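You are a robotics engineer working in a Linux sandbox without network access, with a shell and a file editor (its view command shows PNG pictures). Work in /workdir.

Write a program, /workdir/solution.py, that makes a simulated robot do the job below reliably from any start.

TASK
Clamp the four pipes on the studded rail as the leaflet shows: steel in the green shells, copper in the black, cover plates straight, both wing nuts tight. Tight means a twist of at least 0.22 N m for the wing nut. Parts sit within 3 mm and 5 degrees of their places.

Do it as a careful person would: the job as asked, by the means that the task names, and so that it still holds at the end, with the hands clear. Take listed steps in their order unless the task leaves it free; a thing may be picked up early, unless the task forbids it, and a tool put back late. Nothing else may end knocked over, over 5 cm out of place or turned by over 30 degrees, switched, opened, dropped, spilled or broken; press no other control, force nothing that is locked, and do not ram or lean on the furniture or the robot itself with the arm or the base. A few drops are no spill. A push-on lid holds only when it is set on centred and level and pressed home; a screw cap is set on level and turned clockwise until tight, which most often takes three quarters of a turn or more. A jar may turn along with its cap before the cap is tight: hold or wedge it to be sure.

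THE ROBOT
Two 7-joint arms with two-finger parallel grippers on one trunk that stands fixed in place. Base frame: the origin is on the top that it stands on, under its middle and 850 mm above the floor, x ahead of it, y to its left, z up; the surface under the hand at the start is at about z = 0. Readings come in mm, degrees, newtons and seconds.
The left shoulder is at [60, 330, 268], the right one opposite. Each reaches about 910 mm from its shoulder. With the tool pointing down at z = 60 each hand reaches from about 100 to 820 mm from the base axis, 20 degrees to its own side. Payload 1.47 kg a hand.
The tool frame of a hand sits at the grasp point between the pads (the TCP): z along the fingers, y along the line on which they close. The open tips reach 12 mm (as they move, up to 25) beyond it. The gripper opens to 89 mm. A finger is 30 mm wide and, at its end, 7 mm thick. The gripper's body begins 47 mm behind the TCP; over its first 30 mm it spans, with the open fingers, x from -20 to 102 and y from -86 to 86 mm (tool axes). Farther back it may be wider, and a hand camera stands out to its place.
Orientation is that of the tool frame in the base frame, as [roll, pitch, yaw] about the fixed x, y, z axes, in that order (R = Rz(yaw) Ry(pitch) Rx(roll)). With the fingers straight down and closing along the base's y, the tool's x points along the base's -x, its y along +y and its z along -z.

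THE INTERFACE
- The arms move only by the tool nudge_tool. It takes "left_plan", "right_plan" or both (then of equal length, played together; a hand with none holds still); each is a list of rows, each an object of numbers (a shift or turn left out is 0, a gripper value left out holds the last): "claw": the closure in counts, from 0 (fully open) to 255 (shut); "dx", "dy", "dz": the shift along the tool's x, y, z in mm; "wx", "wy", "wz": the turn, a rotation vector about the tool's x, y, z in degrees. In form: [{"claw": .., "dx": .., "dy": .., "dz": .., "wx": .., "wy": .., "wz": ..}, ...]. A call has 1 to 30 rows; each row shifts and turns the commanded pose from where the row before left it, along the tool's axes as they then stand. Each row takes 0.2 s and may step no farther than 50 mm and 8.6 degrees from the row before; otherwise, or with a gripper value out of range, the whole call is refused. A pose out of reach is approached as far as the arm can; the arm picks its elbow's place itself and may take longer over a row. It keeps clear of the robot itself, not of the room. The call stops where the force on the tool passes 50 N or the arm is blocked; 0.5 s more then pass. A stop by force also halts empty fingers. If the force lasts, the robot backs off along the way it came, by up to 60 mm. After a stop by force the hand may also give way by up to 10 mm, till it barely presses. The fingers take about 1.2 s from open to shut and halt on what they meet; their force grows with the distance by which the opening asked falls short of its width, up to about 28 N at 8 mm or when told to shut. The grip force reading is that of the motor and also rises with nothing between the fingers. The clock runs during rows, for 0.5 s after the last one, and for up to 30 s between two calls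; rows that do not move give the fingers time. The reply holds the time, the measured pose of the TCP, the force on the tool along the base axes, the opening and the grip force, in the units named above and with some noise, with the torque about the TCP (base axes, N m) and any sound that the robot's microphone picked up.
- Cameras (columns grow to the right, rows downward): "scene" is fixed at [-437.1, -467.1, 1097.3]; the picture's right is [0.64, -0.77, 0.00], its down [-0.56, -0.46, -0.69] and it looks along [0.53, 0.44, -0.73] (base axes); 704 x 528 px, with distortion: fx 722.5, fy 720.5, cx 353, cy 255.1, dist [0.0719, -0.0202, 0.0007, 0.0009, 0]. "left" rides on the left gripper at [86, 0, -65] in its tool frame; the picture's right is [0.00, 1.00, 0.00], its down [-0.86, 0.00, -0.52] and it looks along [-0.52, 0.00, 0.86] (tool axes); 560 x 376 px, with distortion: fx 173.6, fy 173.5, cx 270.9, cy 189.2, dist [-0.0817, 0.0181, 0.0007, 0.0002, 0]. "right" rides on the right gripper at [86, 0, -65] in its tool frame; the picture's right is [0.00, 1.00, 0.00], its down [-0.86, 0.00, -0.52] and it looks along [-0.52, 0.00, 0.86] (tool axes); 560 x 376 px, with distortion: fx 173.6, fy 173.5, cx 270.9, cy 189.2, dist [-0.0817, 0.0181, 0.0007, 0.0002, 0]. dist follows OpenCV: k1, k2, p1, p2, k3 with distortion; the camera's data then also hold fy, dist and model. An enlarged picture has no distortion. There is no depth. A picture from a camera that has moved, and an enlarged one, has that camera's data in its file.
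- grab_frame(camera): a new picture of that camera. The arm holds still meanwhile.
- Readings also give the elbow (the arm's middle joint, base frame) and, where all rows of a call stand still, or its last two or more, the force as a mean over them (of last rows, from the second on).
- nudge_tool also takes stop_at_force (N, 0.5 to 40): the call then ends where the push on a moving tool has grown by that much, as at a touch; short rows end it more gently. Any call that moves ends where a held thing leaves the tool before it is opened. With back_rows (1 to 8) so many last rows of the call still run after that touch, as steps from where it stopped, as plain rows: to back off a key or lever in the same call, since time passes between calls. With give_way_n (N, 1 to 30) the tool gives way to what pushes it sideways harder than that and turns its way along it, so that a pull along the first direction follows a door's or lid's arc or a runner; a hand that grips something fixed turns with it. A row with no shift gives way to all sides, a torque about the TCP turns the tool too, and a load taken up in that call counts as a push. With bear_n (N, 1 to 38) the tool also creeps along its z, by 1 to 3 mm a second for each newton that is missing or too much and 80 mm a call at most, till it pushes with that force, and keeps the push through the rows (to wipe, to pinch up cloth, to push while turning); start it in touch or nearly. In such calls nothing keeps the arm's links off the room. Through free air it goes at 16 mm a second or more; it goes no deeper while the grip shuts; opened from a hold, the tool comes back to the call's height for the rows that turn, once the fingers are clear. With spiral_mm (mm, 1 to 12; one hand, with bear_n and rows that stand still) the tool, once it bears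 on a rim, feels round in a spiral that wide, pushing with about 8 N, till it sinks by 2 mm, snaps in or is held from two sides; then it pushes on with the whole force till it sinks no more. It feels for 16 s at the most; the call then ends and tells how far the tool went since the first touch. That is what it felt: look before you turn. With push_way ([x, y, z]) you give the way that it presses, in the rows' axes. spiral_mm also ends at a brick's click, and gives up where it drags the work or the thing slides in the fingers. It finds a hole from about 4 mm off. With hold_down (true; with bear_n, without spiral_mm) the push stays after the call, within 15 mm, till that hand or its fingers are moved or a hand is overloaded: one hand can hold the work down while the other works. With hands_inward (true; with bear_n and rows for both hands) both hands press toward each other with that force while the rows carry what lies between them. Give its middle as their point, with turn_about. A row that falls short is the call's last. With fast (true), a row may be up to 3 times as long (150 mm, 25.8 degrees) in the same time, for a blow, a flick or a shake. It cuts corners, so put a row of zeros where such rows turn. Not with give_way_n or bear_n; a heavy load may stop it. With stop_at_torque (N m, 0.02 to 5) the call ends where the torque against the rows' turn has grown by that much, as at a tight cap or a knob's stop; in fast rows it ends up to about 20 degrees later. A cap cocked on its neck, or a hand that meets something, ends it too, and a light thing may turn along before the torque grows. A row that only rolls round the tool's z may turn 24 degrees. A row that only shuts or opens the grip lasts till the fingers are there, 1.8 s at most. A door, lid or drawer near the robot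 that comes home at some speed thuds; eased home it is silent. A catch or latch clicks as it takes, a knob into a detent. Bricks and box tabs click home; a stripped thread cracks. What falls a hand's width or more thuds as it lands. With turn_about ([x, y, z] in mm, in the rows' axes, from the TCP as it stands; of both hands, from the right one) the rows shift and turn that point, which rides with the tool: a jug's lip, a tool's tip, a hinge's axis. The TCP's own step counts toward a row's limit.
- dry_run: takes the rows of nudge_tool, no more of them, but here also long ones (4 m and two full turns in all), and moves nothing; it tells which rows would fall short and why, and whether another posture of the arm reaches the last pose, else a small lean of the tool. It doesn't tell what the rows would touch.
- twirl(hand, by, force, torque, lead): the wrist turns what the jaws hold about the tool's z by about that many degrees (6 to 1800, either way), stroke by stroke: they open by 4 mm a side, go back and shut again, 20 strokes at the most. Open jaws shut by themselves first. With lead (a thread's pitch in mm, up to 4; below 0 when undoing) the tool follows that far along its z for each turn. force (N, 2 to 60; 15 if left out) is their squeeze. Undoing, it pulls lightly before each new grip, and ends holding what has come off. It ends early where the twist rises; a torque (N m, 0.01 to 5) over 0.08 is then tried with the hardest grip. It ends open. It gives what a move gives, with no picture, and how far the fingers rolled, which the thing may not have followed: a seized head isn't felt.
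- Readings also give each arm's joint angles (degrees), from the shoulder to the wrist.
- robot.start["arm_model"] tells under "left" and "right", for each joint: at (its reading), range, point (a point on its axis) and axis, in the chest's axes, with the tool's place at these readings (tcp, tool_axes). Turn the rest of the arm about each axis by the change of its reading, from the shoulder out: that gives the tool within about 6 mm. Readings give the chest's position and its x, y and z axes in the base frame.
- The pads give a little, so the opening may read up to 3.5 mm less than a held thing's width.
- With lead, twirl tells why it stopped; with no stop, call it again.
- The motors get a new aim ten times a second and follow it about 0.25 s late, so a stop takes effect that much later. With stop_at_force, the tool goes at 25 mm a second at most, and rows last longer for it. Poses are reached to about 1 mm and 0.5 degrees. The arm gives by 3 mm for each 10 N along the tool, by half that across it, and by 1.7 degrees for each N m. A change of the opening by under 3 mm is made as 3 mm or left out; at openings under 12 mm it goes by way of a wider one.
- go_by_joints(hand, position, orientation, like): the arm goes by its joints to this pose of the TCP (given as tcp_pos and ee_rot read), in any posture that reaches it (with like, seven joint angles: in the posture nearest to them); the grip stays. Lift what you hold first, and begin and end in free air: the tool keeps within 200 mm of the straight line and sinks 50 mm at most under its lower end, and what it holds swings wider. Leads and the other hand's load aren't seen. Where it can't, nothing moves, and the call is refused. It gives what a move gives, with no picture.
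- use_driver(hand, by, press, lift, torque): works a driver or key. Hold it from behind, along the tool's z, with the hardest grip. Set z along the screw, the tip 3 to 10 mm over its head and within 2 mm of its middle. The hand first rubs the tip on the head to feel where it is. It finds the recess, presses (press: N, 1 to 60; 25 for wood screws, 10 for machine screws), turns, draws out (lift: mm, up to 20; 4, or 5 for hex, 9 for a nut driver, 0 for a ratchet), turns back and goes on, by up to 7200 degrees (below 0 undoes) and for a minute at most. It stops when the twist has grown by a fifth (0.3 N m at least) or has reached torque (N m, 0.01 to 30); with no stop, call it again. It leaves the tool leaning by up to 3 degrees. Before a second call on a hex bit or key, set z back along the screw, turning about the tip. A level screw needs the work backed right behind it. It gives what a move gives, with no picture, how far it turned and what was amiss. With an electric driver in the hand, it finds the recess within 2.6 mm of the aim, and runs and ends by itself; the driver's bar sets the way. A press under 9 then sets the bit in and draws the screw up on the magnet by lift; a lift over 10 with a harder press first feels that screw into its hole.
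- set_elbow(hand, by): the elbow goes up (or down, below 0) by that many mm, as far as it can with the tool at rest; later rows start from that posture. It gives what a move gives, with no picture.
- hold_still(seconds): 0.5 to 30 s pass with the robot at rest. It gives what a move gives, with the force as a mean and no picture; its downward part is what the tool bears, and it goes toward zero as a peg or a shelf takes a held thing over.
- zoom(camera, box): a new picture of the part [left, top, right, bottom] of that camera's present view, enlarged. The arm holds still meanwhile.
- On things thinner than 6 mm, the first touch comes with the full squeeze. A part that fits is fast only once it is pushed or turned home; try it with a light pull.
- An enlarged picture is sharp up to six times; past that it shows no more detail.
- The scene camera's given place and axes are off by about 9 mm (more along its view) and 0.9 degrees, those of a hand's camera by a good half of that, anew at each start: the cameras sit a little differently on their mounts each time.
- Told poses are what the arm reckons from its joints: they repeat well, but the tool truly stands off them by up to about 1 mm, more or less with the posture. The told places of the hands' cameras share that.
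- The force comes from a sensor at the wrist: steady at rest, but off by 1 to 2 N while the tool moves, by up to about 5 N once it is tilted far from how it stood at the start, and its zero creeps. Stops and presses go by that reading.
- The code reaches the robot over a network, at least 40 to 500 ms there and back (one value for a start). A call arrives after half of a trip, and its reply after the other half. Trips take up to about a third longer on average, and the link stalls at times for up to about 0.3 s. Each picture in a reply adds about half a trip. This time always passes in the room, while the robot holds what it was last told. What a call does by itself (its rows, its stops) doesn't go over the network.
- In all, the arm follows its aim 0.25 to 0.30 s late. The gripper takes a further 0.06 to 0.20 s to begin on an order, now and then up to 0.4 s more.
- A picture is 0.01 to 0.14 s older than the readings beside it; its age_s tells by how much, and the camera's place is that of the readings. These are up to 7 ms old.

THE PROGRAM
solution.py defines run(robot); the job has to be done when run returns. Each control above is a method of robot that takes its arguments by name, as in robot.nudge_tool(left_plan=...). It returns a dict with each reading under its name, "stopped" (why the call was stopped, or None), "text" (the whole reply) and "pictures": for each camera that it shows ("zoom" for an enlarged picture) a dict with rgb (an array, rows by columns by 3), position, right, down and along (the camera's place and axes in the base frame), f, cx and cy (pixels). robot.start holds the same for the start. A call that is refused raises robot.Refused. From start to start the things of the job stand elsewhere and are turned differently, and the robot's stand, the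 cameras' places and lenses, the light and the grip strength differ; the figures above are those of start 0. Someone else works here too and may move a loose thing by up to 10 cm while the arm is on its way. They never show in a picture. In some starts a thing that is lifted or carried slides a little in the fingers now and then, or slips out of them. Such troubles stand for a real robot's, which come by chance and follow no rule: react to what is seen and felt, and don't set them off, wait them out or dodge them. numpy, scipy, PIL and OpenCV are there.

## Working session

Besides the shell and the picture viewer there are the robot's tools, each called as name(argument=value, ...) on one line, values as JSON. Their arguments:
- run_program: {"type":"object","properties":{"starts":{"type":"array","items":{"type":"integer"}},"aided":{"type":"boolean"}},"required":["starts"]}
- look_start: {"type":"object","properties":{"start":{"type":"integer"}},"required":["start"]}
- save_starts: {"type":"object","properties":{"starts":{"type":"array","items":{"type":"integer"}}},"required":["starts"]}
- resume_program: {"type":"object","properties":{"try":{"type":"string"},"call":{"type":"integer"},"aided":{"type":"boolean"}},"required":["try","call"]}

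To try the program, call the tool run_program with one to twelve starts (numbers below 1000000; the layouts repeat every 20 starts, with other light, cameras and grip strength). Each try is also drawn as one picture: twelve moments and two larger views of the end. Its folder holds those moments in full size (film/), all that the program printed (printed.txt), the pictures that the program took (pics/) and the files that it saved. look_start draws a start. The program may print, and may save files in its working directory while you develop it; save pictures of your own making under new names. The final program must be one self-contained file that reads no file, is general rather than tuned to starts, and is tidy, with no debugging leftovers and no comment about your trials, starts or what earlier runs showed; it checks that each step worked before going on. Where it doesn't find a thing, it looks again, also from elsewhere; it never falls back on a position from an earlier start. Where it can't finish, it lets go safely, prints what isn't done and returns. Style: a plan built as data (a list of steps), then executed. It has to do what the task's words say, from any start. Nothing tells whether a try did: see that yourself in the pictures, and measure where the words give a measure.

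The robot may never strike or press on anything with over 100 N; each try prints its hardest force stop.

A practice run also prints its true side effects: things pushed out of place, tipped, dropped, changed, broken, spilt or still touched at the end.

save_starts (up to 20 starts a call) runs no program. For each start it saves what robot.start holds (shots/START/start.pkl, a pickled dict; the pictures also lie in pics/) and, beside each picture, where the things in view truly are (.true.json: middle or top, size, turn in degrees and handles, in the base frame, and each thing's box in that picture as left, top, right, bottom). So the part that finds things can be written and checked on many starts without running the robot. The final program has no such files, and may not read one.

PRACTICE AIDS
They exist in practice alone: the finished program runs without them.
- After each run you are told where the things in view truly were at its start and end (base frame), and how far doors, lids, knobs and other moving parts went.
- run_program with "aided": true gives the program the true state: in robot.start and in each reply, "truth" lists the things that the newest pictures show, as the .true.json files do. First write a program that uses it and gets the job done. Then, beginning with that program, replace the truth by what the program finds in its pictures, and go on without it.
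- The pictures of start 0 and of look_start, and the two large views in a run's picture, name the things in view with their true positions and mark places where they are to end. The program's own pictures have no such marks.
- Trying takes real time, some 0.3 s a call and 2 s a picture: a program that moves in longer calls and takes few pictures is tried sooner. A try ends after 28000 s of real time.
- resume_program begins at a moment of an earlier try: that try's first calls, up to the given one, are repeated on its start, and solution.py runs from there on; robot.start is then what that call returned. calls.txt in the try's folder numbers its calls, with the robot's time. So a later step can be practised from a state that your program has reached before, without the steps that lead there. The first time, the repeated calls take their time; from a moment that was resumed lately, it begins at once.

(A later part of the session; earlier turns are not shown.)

```bash
cd /workdir; cat src/e2_fit.py src/e4_setup.py; cat dev/fab.py dev/res.sh dev/pics.py dev/mk.sh dev/hook.py
```

```text
# ---------------------------------------------------------------- fitting shapes to pictures

@dataclass(eq=False)
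class Fit:
    quality: float          # the evidence for each mm of edge that ought to show
    evidence: float
    pose: np.ndarray


class Outline:
    """The edges of a shape that show in a view, when it has a pose (local) in the camera's frame."""

    def __init__(self, view, shape, local, solids=(), every=1):
        rays = unit(inverse(local)[:3, 3] - shape.points)
        first, second = (rays * shape.first).sum(1), (rays * shape.second).sum(1)
        chosen = np.flatnonzero((first * second < 0) | (shape.sharp & (first > 0) & (second > 0)))[::every]
        points, rays, ways = shape.points[chosen], rays[chosen], shape.ways[chosen]
        bulge, outward = unit(shape.first[chosen] + shape.second[chosen]), np.cross(ways, rays)
        weights = np.linalg.norm(outward, axis=1) * shape.spacing * every
        outward = unit(outward) * np.where((outward * bulge).sum(1) < 0, -1, 1)[:, None]
        march = rays[:, None] * np.geomspace(0.7, 2 * shape.half.max(), 14)[:, None]
        rim = (first * second < 0)[chosen] & ~shape.holds((points + 0.8 * outward)[:, None] - march).any(1)
        seen = apply(local, points)
        pixels = view.pixels(seen)
        along, out = (view.pixels(apply(local, points + 0.2 * way)) - pixels for way in (ways, outward))
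        normals = unit(along[:, ::-1] * (1, -1))
        normals *= np.where((normals * out).sum(1) < 0, -1, 1)[:, None]
        keep = ~shape.holds((points + 0.5 * bulge)[:, None] + march).any(1)
        self.length = weights[keep].sum()
        if solids:
            keep &= view.shows(pixels) & ~hidden_by(solids, view.camera[:3, 3], apply(view.camera, seen))
        self.view, self.points, self.pixels, self.normals = view, points[keep], pixels[keep], normals[keep]
        self.rim, self.weights, self.scales = rim[keep], weights[keep], view.focal / np.maximum(seen[keep, 2], 1)
        self.bins = np.round(np.arctan2(*self.normals.T[::-1]) * BINS / np.pi).astype(int) % BINS

    def contrast(self, colour, pixels, steps):
        """The likeness to a colour a step inside and a step outside the edge."""
        likeness = self.view.likeness(colour)
        return sample(likeness, pixels - steps), sample(likeness, pixels + steps)

    def matches(self, colour, reach):
        """For each point, the pixel within reach that is likeliest its edge, and how much that counts."""
        span = np.maximum(reach * self.scales, 2.0)
        steps = span[:, None] * np.linspace(-1, 1, int(np.clip(4 * span.max(), 9, 61)) | 1)
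        line = self.pixels[:, None] + steps[..., None] * self.normals[:, None]
        across, along = self.normals[:, None], self.normals[:, None, ::-1] * (1, -1)
        slope = sum(sample(self.view.tone, line + 0.7 * across + k * along) - sample(self.view.tone, line - 0.7 * across + k * along)
                    for k in (-1.5, 0, 1.5))
        strength = np.linalg.norm(slope, axis=2) / 4.2
        merit = np.sqrt(np.minimum(strength, 0.15)) * np.exp(-0.7 * (steps / span[:, None]) ** 2)
        if colour:
            inner, outer = self.contrast(colour, line, across * np.maximum(0.8 * self.scales, 2)[:, None, None])
            merit *= np.where(self.rim[:, None], 0.4 + 0.3 * inner + np.maximum(inner - outer, 0), 1)
        peaks = (strength[:, 1:-1] > strength[:, :-2]) & (strength[:, 1:-1] >= strength[:, 2:])
        rows, best = np.arange(len(steps)), np.argmax(merit[:, 1:-1] * peaks, 1) + 1
        before, peak, after = (strength[rows, best + k] for k in (-1, 0, 1))
        fine = np.clip(0.5 * (before - after) / np.minimum(before - 2 * peak + after, -1e-9), -0.5, 0.5)
        offsets = steps[rows, best] + fine * (steps[:, 1] - steps[:, 0])
        weights = self.weights * peaks.any(1) * np.clip((peak - 0.008) / 0.04, 0, 1)
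        return self.pixels + offsets[:, None] * self.normals, weights

    def evidence(self, colour):
        """How many mm of edge speak for the shape being there, less those that speak against it."""
        if not len(self.points):
            return 0.0
        steps = np.maximum(0.6 * self.scales, 1.0)[:, None, None] * np.linspace(-1, 1, 5)[:, None]
        line = np.clip(np.round(self.pixels[:, None] + steps * self.normals[:, None]), 0, self.view.size - 1).astype(int)
        merit = self.view.edges()[self.bins[:, None], line[..., 1], line[..., 0]].max(1) - 0.35
        if colour:
            inner, outer = self.contrast(colour, self.pixels, self.normals * np.maximum(1.2 * self.scales, 2)[:, None])
            merit += self.rim * (inner - 0.4 * outer - 0.6)
        return float(merit @ self.weights)


def adjust(sights, spread, reaches):
    """The parameters with which the shapes fit their views best.

    A sight is (view, shape, colour, solids, place); place turns the parameters into the shape's
    pose in the camera's frame. The spread tells how far from zero each parameter is likely to be.
    """
    spread = np.array(spread, float)
    values = np.zeros(len(spread))
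    for reach in reaches:
        slopes, misfits, weights = [], [], []
        for view, shape, colour, solids, place in sights:
            outline = Outline(view, shape, place(values), solids, every=1 + (reach > 2))
            if not len(outline.points):
                continue
            targets, weight = outline.matches(colour, reach)
            trials = np.array([place(values + step) for step in np.vstack([0 * values, 0.01 * np.diag(spread)])])
            across = ((view.pixels(apply(trials, outline.points)) - targets) * outline.normals).sum(2) / outline.scales
            slopes.append((across[1:] - across[0]).T / 0.01)
            misfits.append(across[0])
            weights.append(weight)
        if not slopes:
            break
        slopes, misfits, weights = np.vstack(slopes), np.concatenate(misfits), np.concatenate(weights)
        step, tolerance = np.zeros(len(spread)), max(reach / 3.5, 0.25)
        for _ in range(6):
            trust = weights / (1 + ((misfits + slopes @ step) / tolerance) ** 2) / tolerance ** 2 / 10
            step = -np.linalg.solve((slopes.T * trust) @ slopes + np.eye(len(spread)), (slopes.T * trust) @ misfits + values / spread)
        values = values + step * spread
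    return values


def nudged(pose, six, axes=np.eye(4)):
    """A pose shifted along, and turned about its own middle round, the given axes."""
    frame = axes.copy()
    frame[:3, 3] = pose[:3, 3]
    return frame @ twist(six) @ inverse(frame) @ pose


def refine(view, shape, colour, pose, spread, reaches, solids, axes=np.eye(4)):
    """The fit near a pose; the spread is along and round the given axes."""
    solids, back = [*solids, *view.fingers()], inverse(view.camera)
    pose = nudged(pose, adjust([(view, shape, colour, solids, lambda six: back @ nudged(pose, six, axes))], spread, reaches), axes)
    outline = Outline(view, shape, back @ pose, solids)
    evidence = outline.evidence(colour)
    return Fit(evidence / (max(outline.weights.sum(), 0.5 * outline.length) + 1), evidence, pose)


class Scanner:
    """A coarse map of a view, for sliding outlines over it."""

    def __init__(self, view, colour, scale, cell):
        self.view, self.shrink, self.cell = view, min(1.0, 1 / (scale * cell)), max(cell, 1 / scale)
        wide = np.ones((int(1.2 * cell * scale) * 2 + 1,) * 2, np.uint8)
        maps = [blur(cv2.dilate(edges, wide), 0.7 * cell * scale) - 0.4 for edges in view.edges()]
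        maps += [view.likeness(colour) - 0.7, 0.1 - 0.4 * view.likeness(colour)] if colour else [0 * maps[0]] * 2
        self.maps = np.array([cv2.resize(layer, None, fx=self.shrink, fy=self.shrink, interpolation=cv2.INTER_AREA) for layer in maps])
        self.windows = {}

    def slide(self, outline, radius):
        """The best merit of an outline within a radius (mm) of where it is, and the shift in pixels that has it."""
        reach = int(radius / self.cell) + 1
        if reach not in self.windows:
            padded = np.pad(self.maps, [(0, 0)] + [(2 * reach + 1,) * 2] * 2, constant_values=-0.03)
            self.windows[reach] = np.lib.stride_tricks.sliding_window_view(padded, (2 * reach + 1,) * 2, (1, 2))
        windows, rim = self.windows[reach], outline.rim
        steps = outline.normals[rim] * 1.8 * self.cell * outline.scales[rim, None]
        pixels = np.vstack([outline.pixels, outline.pixels[rim] - steps, outline.pixels[rim] + steps])
        layers = np.r_[outline.bins, np.repeat([BINS, BINS + 1], rim.sum())]
        weights = np.r_[outline.weights, outline.weights[rim], outline.weights[rim]].astype(np.float32)
        cells = np.clip(np.round((pixels + 0.5) * self.shrink - 0.5).astype(int) + reach + 1, 0, np.array(windows.shape[2:0:-1]) - 1)
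        merits = np.tensordot(weights, windows[layers, cells[:, 1], cells[:, 0]], 1)
        row, column = np.unravel_index(np.argmax(merits), merits.shape)
        return float(merits[row, column]), np.array([column - reach, row - reach]) / self.shrink

    def place(self, shape, pose, radius, every=3):
        """The best merit of a shape when it is slid level from a pose, and the pose that has it."""
        view = self.view
        merit, pixels = self.slide(Outline(view, shape, inverse(view.camera) @ pose, every=every), radius)
        return merit, shift(*view.point(view.where(pose[:3, 3]) + pixels, pose[2, 3]) - pose[:3, 3]) @ pose


# ---------------------------------------------------------------- finding the board and the rail

CLEAR_HEIGHT = 400.0        # at this height the fingers are above all that stands on the bench


def fit_camera(views, camera):
    """The camera's place on the tool, near a guess, from which the fingers would show as they do."""
    shapes = [finger_shape(view.gap) for view in views]
    for spread, reaches in (([6, 6, 8, 0.01, 0.01, 0.01], [9, 6, 4, 2.5, 1.5, 1]), ([3, 3, 3, 0.6, 0.6, 0.6], [1.5, 1, 0.7, 0.7])):
        sights = [(view, shape, 'black', [], lambda six: inverse(camera @ twist(six))) for view, shape in zip(views, shapes)]
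        camera = camera @ twist(adjust(sights, spread, reaches))
    outlines = [Outline(view, shape, inverse(camera)) for view, shape in zip(views, shapes)]
    evidence = sum(outline.evidence('black') for outline in outlines)
    return Fit(evidence / (sum(outline.weights.sum() for outline in outlines) + 1), evidence, camera)


def calibrate(hand):
    """Finds how a hand's camera sits on its mount; where the fingers show poorly, against another background."""
    guesses = [CAMERA] + [CAMERA @ shift(x, y, z) for x, y in arc(0, 0, 8, count=7) for z in (-7, 7)]
    fits = []
    for yaw in (None, 180, 0):
        if yaw is not None:
            hand.travel([shift(320, hand.chain.points[0, 1] / 2, CLEAR_HEIGHT) @ turn(z=yaw) @ DOWN])
        views = []
        for gap in (30, WIDE_OPEN):
            hand.open(gap)
            corners = itertools.product((16, -16), (hand.gap / 2 + 10, -hand.gap / 2 - 10), (finger_reach(hand.gap), -12))
            views.append(snap(hand, apply(hand.pose, list(corners)), 14))
        fits += [fit_camera(views, guess) for guess in guesses]
        best = max(fits, key=lambda fit: fit.quality)
        if best.quality > 0.45:
            break
    if best.quality < 0.2:
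        raise Trouble(f'the {hand.side} camera does not show its fingers')
    hand.camera = best.pose


def match_board(view):
    """The board's pose at which its outline best parts grey from wood, and how many mm of it do."""
    step, low, high = 4, np.array([-300, -1000]), np.array([900, 1100])
    xs, ys = np.meshgrid(*map(np.arange, low, high, (step, step)), indexing='ij')
    pixels = view.where(np.dstack([xs, ys, np.full(xs.shape, BOARD_TOP / 2)]))
    wood = (sample(view.likeness('wood'), pixels) - 0.5) * view.shows(pixels)
    across, along = np.meshgrid(*[np.arange(-150, 151) * step] * 2, indexing='ij')
    matches = []
    for yaw in np.arange(-24, 25, 1.5):
        local = apply(inverse(turn(z=yaw) @ BOARD[0]), np.dstack([across, along, 0 * along]))
        beyond = (np.abs(local[..., :2]) - BOARD[1][:2]).max(-1)
        merits = cv2.filter2D(wood, -1, np.sign(beyond) * (np.abs(beyond) < 16), borderType=cv2.BORDER_CONSTANT)
        best = np.argmax(merits)
        matches.append((merits.flat[best] * step * step / 16, shift(xs.flat[best], ys.flat[best]) @ turn(z=yaw)))
    return max(matches, key=lambda match: match[0])


def find_board(cell):
    hand = cell.hands[0]
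    for y in (0, -150, 150):
        hand.travel([shift(310, y, CLEAR_HEIGHT) @ turn(z=180) @ DOWN])
        view = snap(hand, (250, y, 0), 700)
        length, board = match_board(view)
        if length > 600:
            cell.board = cell.rail = board
            spread = [5, 5, 0.01, 0.01, 0.01, 1.25]
            cell.board = cell.rail = refine(view, BOARD_SHAPE, 'steel', board, spread, [10, 6, 4, 3], cell.screens()).pose
            return
    raise Trouble('the board was not found')


def fit_rail(cell, views, rail, spread, reaches):
    """The fit of the rail and the shells on it, near a pose."""
    placed = [part for part in cell.parts if part.placed]
    pieces = [(RAIL, None, shift(z=SEAT), None)] + [(part.kind.shape, part.kind.colour, inverse(cell.rail) @ part.pose, part)
                                                    for part in placed if part.kind in (GREEN, BLACK)]
    others = {piece[3]: [solid for part in cell.parts if part is not piece[3] and part.pose[2, 3] > SEAT for solid in part.solids()]
              for piece in pieces}
    sights = [(view, shape, colour, moved(rail @ inverse(cell.rail), others[part]) + view.fingers(),
               lambda six, seen=inverse(view.camera) @ rail, place=place: seen @ twist(six) @ place)
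              for view in views for shape, colour, place, part in pieces]
    six = adjust(sights, spread, reaches)
    outlines = [(Outline(view, shape, place(six), solids), colour) for view, shape, colour, solids, place in sights]
    evidence = sum(outline.evidence(colour) for outline, colour in outlines)
    return Fit(evidence / (sum(outline.weights.sum() for outline, _ in outlines) + 50), evidence, rail @ twist(six))


def view_rail(cell, hand, height, margin):
    """Views of the rail from above each stud, from two sides that are as far apart as the arm allows."""
    views, corners = [], apply(cell.rail, [(x, y, SEAT) for x in (-50, 50) for y in (-100, 100)])
    for y, yaws in ((-STUD_Y, (180, 0, 90, -90)), (STUD_Y, (0, 180, -90, 90))):
        tools = [cell.rail @ shift(0, y, height) @ turn(z=yaw) @ DOWN for yaw in yaws]
        for tool in itertools.islice((tool for tool in tools if hand.postures([tool], hand.body(), margin=15)), 2):
            with contextlib.suppress(Trouble):
                hand.travel([tool])
                views.append(snap(hand, corners, margin))
    return views


def straighten_camera(hand, views, rail):
    """Turns a hand's camera about the finger tips until its views agree on where the bare rail is."""
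    def camera(values):
        return shift(z=22) @ turn(*values[6:]) @ shift(z=-22) @ hand.camera

    sights = [(view, RAIL, None, view.fingers(),
               lambda values, tool=view.tool: inverse(tool @ camera(values)) @ rail @ twist(values[:6]) @ shift(z=SEAT)) for view in views]
    hand.camera = camera(adjust(sights, [2, 2, 0.1, 0.01, 0.01, 1, 0.7, 0.7, 0.7], [4, 3, 2, 1.5, 1, 0.7]))


def measure_rail(cell, hand):
    """The rail's pose as one arm finds it."""
    hand.open(WIDE_OPEN)
    for radius, yaws, height in ((25, 6, 255), (120, 40, 330)):
        if len(views := view_rail(cell, hand, height, radius)) < 2:
            continue
        top = cell.rail @ shift(z=SEAT)
        scanner = Scanner(views[0], None, views[0].scale(top[:3, 3]), 1.2)
        trials = [scanner.place(RAIL, top @ turn(z=yaw), radius) for yaw in np.arange(-yaws, yaws + 1, 1.5)]
        _, top = max(trials, key=lambda trial: trial[0])
        fit = max((fit_rail(cell, views, guess, [3, 3, 2, 0.01, 0.01, 1.5], [4, 3, 2, 1.5, 1, 1, 0.7])
                   for guess in (top @ shift(z=-SEAT), cell.rail)), key=lambda fit: fit.evidence)
        if fit.quality > 0.1:
            if not any(part.placed for part in cell.parts):
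                straighten_camera(hand, views, shift(z=-fit.pose[2, 3]) @ fit.pose)
                fit = fit_rail(cell, views, fit.pose, [2, 2, 2, 0.01, 0.01, 1], [3, 2, 1.5, 1, 0.7])
            return shift(z=-fit.pose[2, 3]) @ fit.pose
    raise Trouble('the rail was not found')


def find_rail(cell, hand):
    """Measures the rail anew, and takes what is on it along."""
    rail = inverse(hand.bias) @ measure_rail(cell, hand)
    for part in cell.parts:
        if part.pose[2, 3] > SEAT:
            part.pose = rail @ inverse(cell.rail) @ part.pose
    cell.rail = rail


def get_ready(cell):
    """Finds the board, the rail and the parts."""
    for hand in cell.hands:
        hand.retreat(shift(z=max(CLEAR_HEIGHT - hand.aim[2, 3], 0)) @ hand.aim)
    for hand in cell.hands:
        calibrate(hand)
    find_board(cell)
    right, left = cell.hands
    find_rail(cell, right)
    distance, degrees = apart(cell.board, cell.rail)
    if distance < 25 and degrees < 4:       # the rail stands on its mark then, and shows best where the board is
        cell.board = cell.rail
    with contextlib.suppress(Trouble):
        left.bias = measure_rail(cell, left) @ inverse(cell.rail)
    survey(cell, [PLATE, GREEN, BLACK, NUT])
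    survey(cell, [COPPER, STEEL], apply(cell.board, STEEL.homes[1]))
"""fab.py statefile n out : the state with the first n steps' parts mounted and all others unknown"""
exec(open('/workdir/dev/load.py').read())
S=pickle.load(open(sys.argv[1],'rb')); n=int(sys.argv[2]); keep=sys.argv[4:]
steps=[s for s in PLAN if isinstance(s,Step)][:n]
S['parts']=[(s.kind.name,S['rail']@s.place,True) for s in steps]+[p for p in S['parts'] if not p[2] and any(k in p[0]+' %d'%round(p[1][1,3]-S['board'][1,3],-1) for k in keep)]
print([(p[0],(p[1][:3,3]-S['board'][:3,3]).round()) for p in S['parts'][n:]])
pickle.dump(S,open(sys.argv[3],'wb'))
#!/bin/bash
# res.sh statefile : builds a solution that goes on from a saved state
cd /workdir
python3 dev/embed.py $1 > /tmp/state_embed.py
cat > /tmp/res_run.py <<'E'
def run(robot):
    cell=restore_state(robot,STATE); cell.last_seen={k:apply(cell.board,(55,330,12)) for k in(STEEL,COPPER)}
    n=sum(p.placed for p in cell.parts); to_do=PLAN[n+1+(n>8):][:STEPS]
    try:
        while to_do:
            to_do[0].carry_out(cell); print(f'Done: {to_do.pop(0).words}')
    except Trouble as trouble: print('Stopped',trouble)
E
echo "STEPS=${2:-20}" >> /tmp/state_embed.py
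bash dev/mk.sh dev/hook.py /tmp/state_embed.py /tmp/res_run.py
exec(open('/workdir/dev/load.py').read())
class Run:
    def __init__(s,run,rail,cal=dict(right=('004','007'),left=('009','011'))):
        s.R=run+'/pics/'; s.rail=rail; s.cams={}
        guesses=[CAMERA]+[CAMERA@shift(x,y,z) for x,y in arc(0,0,8,count=7) for z in(-7,7)]
        for side,(a,b) in cal.items():
            vs=[s.pic(a,30,None),s.pic(b,88.8,None)]
            best=max((fit_camera(vs,g) for g in guesses),key=lambda f:f.quality); print(side,best.quality,untwist(inverse(CAMERA)@best.pose)); s.cams[side]=best.pose
    def pic(s,n,gap,side,parts=()):
        j=json.load(open(s.R+n+'_zoom.json')); C=np.eye(4); C[:3,:3]=np.array([j['right'],j['down'],j['along']]).T; C[:3,3]=j['position']
        u,_,vt=np.linalg.svd(C[:3,:3]); C[:3,:3]=u@vt
        h=FakeHand(); h.side=side; h.camera=s.cams.get(side,CAMERA); h.pose=C@inverse(CAMERA); h.gap=gap; h.cell=FakeCell(dict(rail=s.rail,parts=parts)); h.load=None; h.bias=np.eye(4)
        v=View(dict(rgb=cv2.imread(s.R+n+'_zoom.png')[...,::-1].copy(),f=j['f'],cx=j['cx'],cy=j['cy']),h); v.cell=h.cell
        return v
STEPS=[s for s in PLAN if isinstance(s,Step)]
def mounted(rail,n): return [(s.kind.name,rail@s.place,True) for s in STEPS[:n]]
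#!/bin/bash
cd /workdir; cat src/*.py "$@" > solution.py

# ======== development hooks
import pickle, time, inspect
np.set_printoptions(precision=2,suppress=True,linewidth=170)
LOG={'n':0,'label':'','truth':None,'calls':0}
_view_init=View.__init__
def _saving_init(self,picture,hand):
    _view_init(self,picture,hand)
    fr=inspect.stack(0)[2]; L=fr.frame.f_locals; cell=hand.cell
    if fr.function.startswith('<') or fr.function=='look_at': fr=inspect.stack(0)[3]; L=fr.frame.f_locals
    kind=L.get('kind') or getattr(L.get('part'),'kind',None)
    LOG['n']+=1; self.name='v%03d_%s%s'%(LOG['n'],fr.function.replace('_',''),'-'+hand.side[0]+('-'+kind.name.split()[0] if kind and fr.function!='survey' else ''))
    extra={k:L[k] for k in('point','radius','spot') if k in L}
    if 'part' in L and L['part'] in cell.parts: extra['part']=cell.parts.index(L['part'])
    pickle.dump(dict(png=cv2.imencode('.png',self.rgb)[1].tobytes(),f=self.focal,cx=self.centre[0],cy=self.centre[1],tool=self.tool,gap=self.gap,side=hand.side,camera=hand.camera,truth=LOG['truth'],extra=extra,rail=cell.rail,board=cell.board,robot=cell.robot_solids(),call=LOG['calls'],joints=[h.joints for h in cell.hands],parts=[(p.kind.name,p.pose,p.placed) for p in cell.parts],load=(hand.load.kind.name,hand.load_pose) if hand.load else None),open(self.name+'.pkl','wb'))
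View.__init__=_saving_init
_call=Cell.call
def _logging_call(self,control,**a):
    LOG['calls']+=1
    try: r=_call(self,control,**a)
    except Refusal as e: note('REFUSED',e,a,[h.joints for h in self.hands]); raise
    if r.get('truth') is not None: LOG['truth']=r['truth']
    return r
Cell.call=_logging_call
def note(*a): print(*a,file=open('log.txt','a'))
def things_of(t): return t['things'] if isinstance(t,dict) else t
_print=print
def print(*a,**k):
    if 'file' in k: return _print(*a,**k)
    note('##',round(LOG.get('t',0)),'call',LOG['calls'],*a)
    if not str(a[0]).startswith('Done'): _print(round(LOG.get('t',0)),*a)
def truth_near(kind,p):
    ts=[t for t in things_of(LOG['truth'] or []) if t['name'].split()[0]==kind.name.split()[0]]
    if not ts: return 'no truth'
    t=min(ts,key=lambda t:np.linalg.norm(np.array(t['centre'])-p)); return 'err %s (yaw %s tilt %s)'%((p-np.array(t['centre'])).round(1),t['yaw'],t['tilt'])
def yaw_of(P): return round(float(np.degrees(np.arctan2(P[1,0],P[0,0]))),1)
def wrap(name,after=None,before=None):
    f=globals()[name]
    def g(*a,**k):
        if before: before(*a,**k)
        r=f(*a,**k)
        if after: after(r,*a,**k)
        return r
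    globals()[name]=g
def state(cell):
    ix=lambda p: cell.parts.index(p) if p else None
    return dict(board=cell.board,rail=cell.rail,parts=[(p.kind.name,p.pose,p.placed) for p in cell.parts],hands=[(h.camera,h.aim,ix(h.load),h.load_pose,h.load_origin,h.load_seen) for h in cell.hands],bias=[h.bias for h in cell.hands],reading={k:v for k,v in cell.reading.items() if k not in('pictures','truth')},start={k:(v if k!='pictures' else {c:{**p,'rgb':p['rgb'].shape} for c,p in v.items()}) for k,v in cell.robot.start.items() if k!='truth'},calls=LOG['calls'])
def save_state(cell,name): pickle.dump(state(cell),open('s%03d_%s.pkl'%(LOG['calls'],name),'wb'))
def f1(x): return np.round(x,1)
wrap('identify',lambda f,cell,view,kind,point,*a,**k: note('  identify',view.name,(point-cell.board[:3,3]).round(),'->',f1(f.pose[:3,3]-cell.board[:3,3]),'yaw',yaw_of(f.pose),'up',f.pose[2,:3],'q %.2f'%f.quality,truth_near(kind,f.pose[:3,3])))
wrap('locate_cap',lambda f,views,kind,pose,cap,reach,solids: note('   cap',[v.name for v in views],f1(f.pose[:3,3]-pose[:3,3]),'q %.2f'%f.quality))
wrap('locate_pipe',lambda f,cell,hand,kind,guess: note('  locate',kind.name,f1(guess[:3,3]-cell.board[:3,3]),yaw_of(guess),'->',f1(f.pose[:3,3]-cell.board[:3,3]),'yaw',yaw_of(f.pose),'pitch %.1f'%np.degrees(f.pose[2,0]),'q %.2f'%f.quality,truth_near(kind,f.pose[:3,3])))
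wrap('fit_on_rail',lambda f,cell,view,part,pose: note('  on rail',view.name,f1(untwist(inverse(pose)@f.pose)),'q %.2f'%f.quality,truth_near(part.kind,f.pose[:3,3])))
wrap('fit_rail',lambda f,cell,views,*a: note('  rail',[v.name for v in views],f1(f.pose[:3,3]),yaw_of(f.pose),'q %.2f'%f.quality))
wrap('tug_out',None,lambda cell,p,c: note(' TUG',LOG['calls'],f1((c.goal-p.pose)[:3,3])))
wrap('take',None,lambda cell,part,c,*a: note(' take',LOG['calls'],part.kind.name,f1(part.pose[:3,3]-cell.board[:3,3]),c.hand.side,'FINAL' if c.final else 'stage','w %.1f o %.0f'%(c.grip.width,c.opening),'at',f1(c.grip.pose[:3,3]+c.grip.pose[:3,2]*finger_reach(c.grip.width)),'lean %.0f -> %.0f'%(angle((part.pose@c.grip.pose)[:3,2],-UP),angle((c.goal@c.grip.pose)[:3,2],-UP)),'goal',f1(c.goal[:3,3]-cell.board[:3,3]),'tip %.0f'%angle(c.goal[:3,2],UP)))
wrap('grasp',lambda r,hand,part,grip: note('  gap',hand.gap,'force',hand.read('force'),f1(untwist(hand.load_pose@grip.pose))))
wrap('seen_in_hand',lambda r,hand,*a: note('  in hand',LOG['n'],f1(untwist(r@inverse(hand.load_pose))[3:]),f1(r[:3,3]-hand.load_pose[:3,3]),'gap',hand.gap,truth_near(hand.load.kind,(hand.pose@hand.load_pose)[:3,3])))
wrap('release',None,lambda hand: note('  release at',f1(untwist(inverse(hand.cell.rail)@hand.load.pose)[:3]),hand.read('force')))
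wrap('choose_part',None,lambda cell,step: save_state(cell,'choose'))
_move=Hand.move
def _noting_move(self,control,**a):
    p,t=self.pose,self.cell.reading['time_s']
    try: return _move(self,control,**a)
    finally:
        r=self.cell.reading; LOG['t']=r['time_s']
        _print(LOG['calls'],round(r['time_s']),self.side[0],control[:5],*[k[:6] for k in a if k in('bear_n','spiral_mm','stop_at_force','stop_at_torque')],self.joints.round(),f1(self.pose[:3,3]),self.gap,self.read('force'),self.read('wrist_torque')[2],(r['stopped'] or '')[:150],file=open('moves.txt','a'))
        if r['stopped'] or 'bear_n' in a or 'stop_at_torque' in a or a.get(self.side+'_plan',[{}])[0]=={'wz':2.5}: note('    move',LOG['calls'],{k:v for k,v in a.items() if k in('bear_n','spiral_mm','stop_at_force','stop_at_torque')},f1(self.pose[:3,3]-p[:3,3]),'turn %.0f gap %.0f'%(untwist(inverse(p)@self.pose)[5],self.gap),'F',self.read('force'),'T',self.read('wrist_torque'),'%.1fs'%(r['time_s']-t),(r['stopped'] or '')[:70])
Hand.move=_noting_move
wrap('rake_out',lambda r,cell,part,d: note('  raked to',f1(part.pose[:3,3]-cell.board[:3,3])),lambda cell,part,d: note(' rake',LOG['calls'],part.kind.name,f1(part.pose[:3,3]-cell.board[:3,3]),d.hand.side,'by',d.way.round(),'tool z',d.start[:3,2],'y',d.start[:3,1],'end',f1((d.start@d.poker.end)[:3,3]-cell.board[:3,3]),(d.start@d.poker.end)[:3,2],'PIPE' if d.poker.pipe else ''))
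wrap('calibrate',lambda r,hand: note('  camera',hand.side,f1(untwist(inverse(CAMERA)@hand.camera))))
def restore_state(robot,S,fresh=True):
    """A cell in a saved state; the readings are the robot's if fresh."""
    now=robot.start; st=dict(S['start']); st['pictures']={c:{**p,'rgb':np.zeros(p['rgb'],np.uint8)} for c,p in st['pictures'].items()}
    robot.start=st; cell=Cell(robot); cell.reading=now if fresh and 'left_tcp_pos' in now else S['reading']
    kinds={k.name:k for k in(GREEN,BLACK,STEEL,COPPER,PLATE,NUT)}
    cell.board,cell.rail=S['board'],S['rail']; cell.parts=[Part(kinds[n],P,pl) for n,P,pl in S['parts']]
    for h,(h.camera,h.aim,i,h.load_pose,h.load_origin,h.load_seen) in zip(cell.hands,S['hands']): h.load=None if i is None else cell.parts[i]
    for h,b in zip(cell.hands,S.get('bias',[])): h.bias=b
    LOG['calls']=S['calls']; return cell
```

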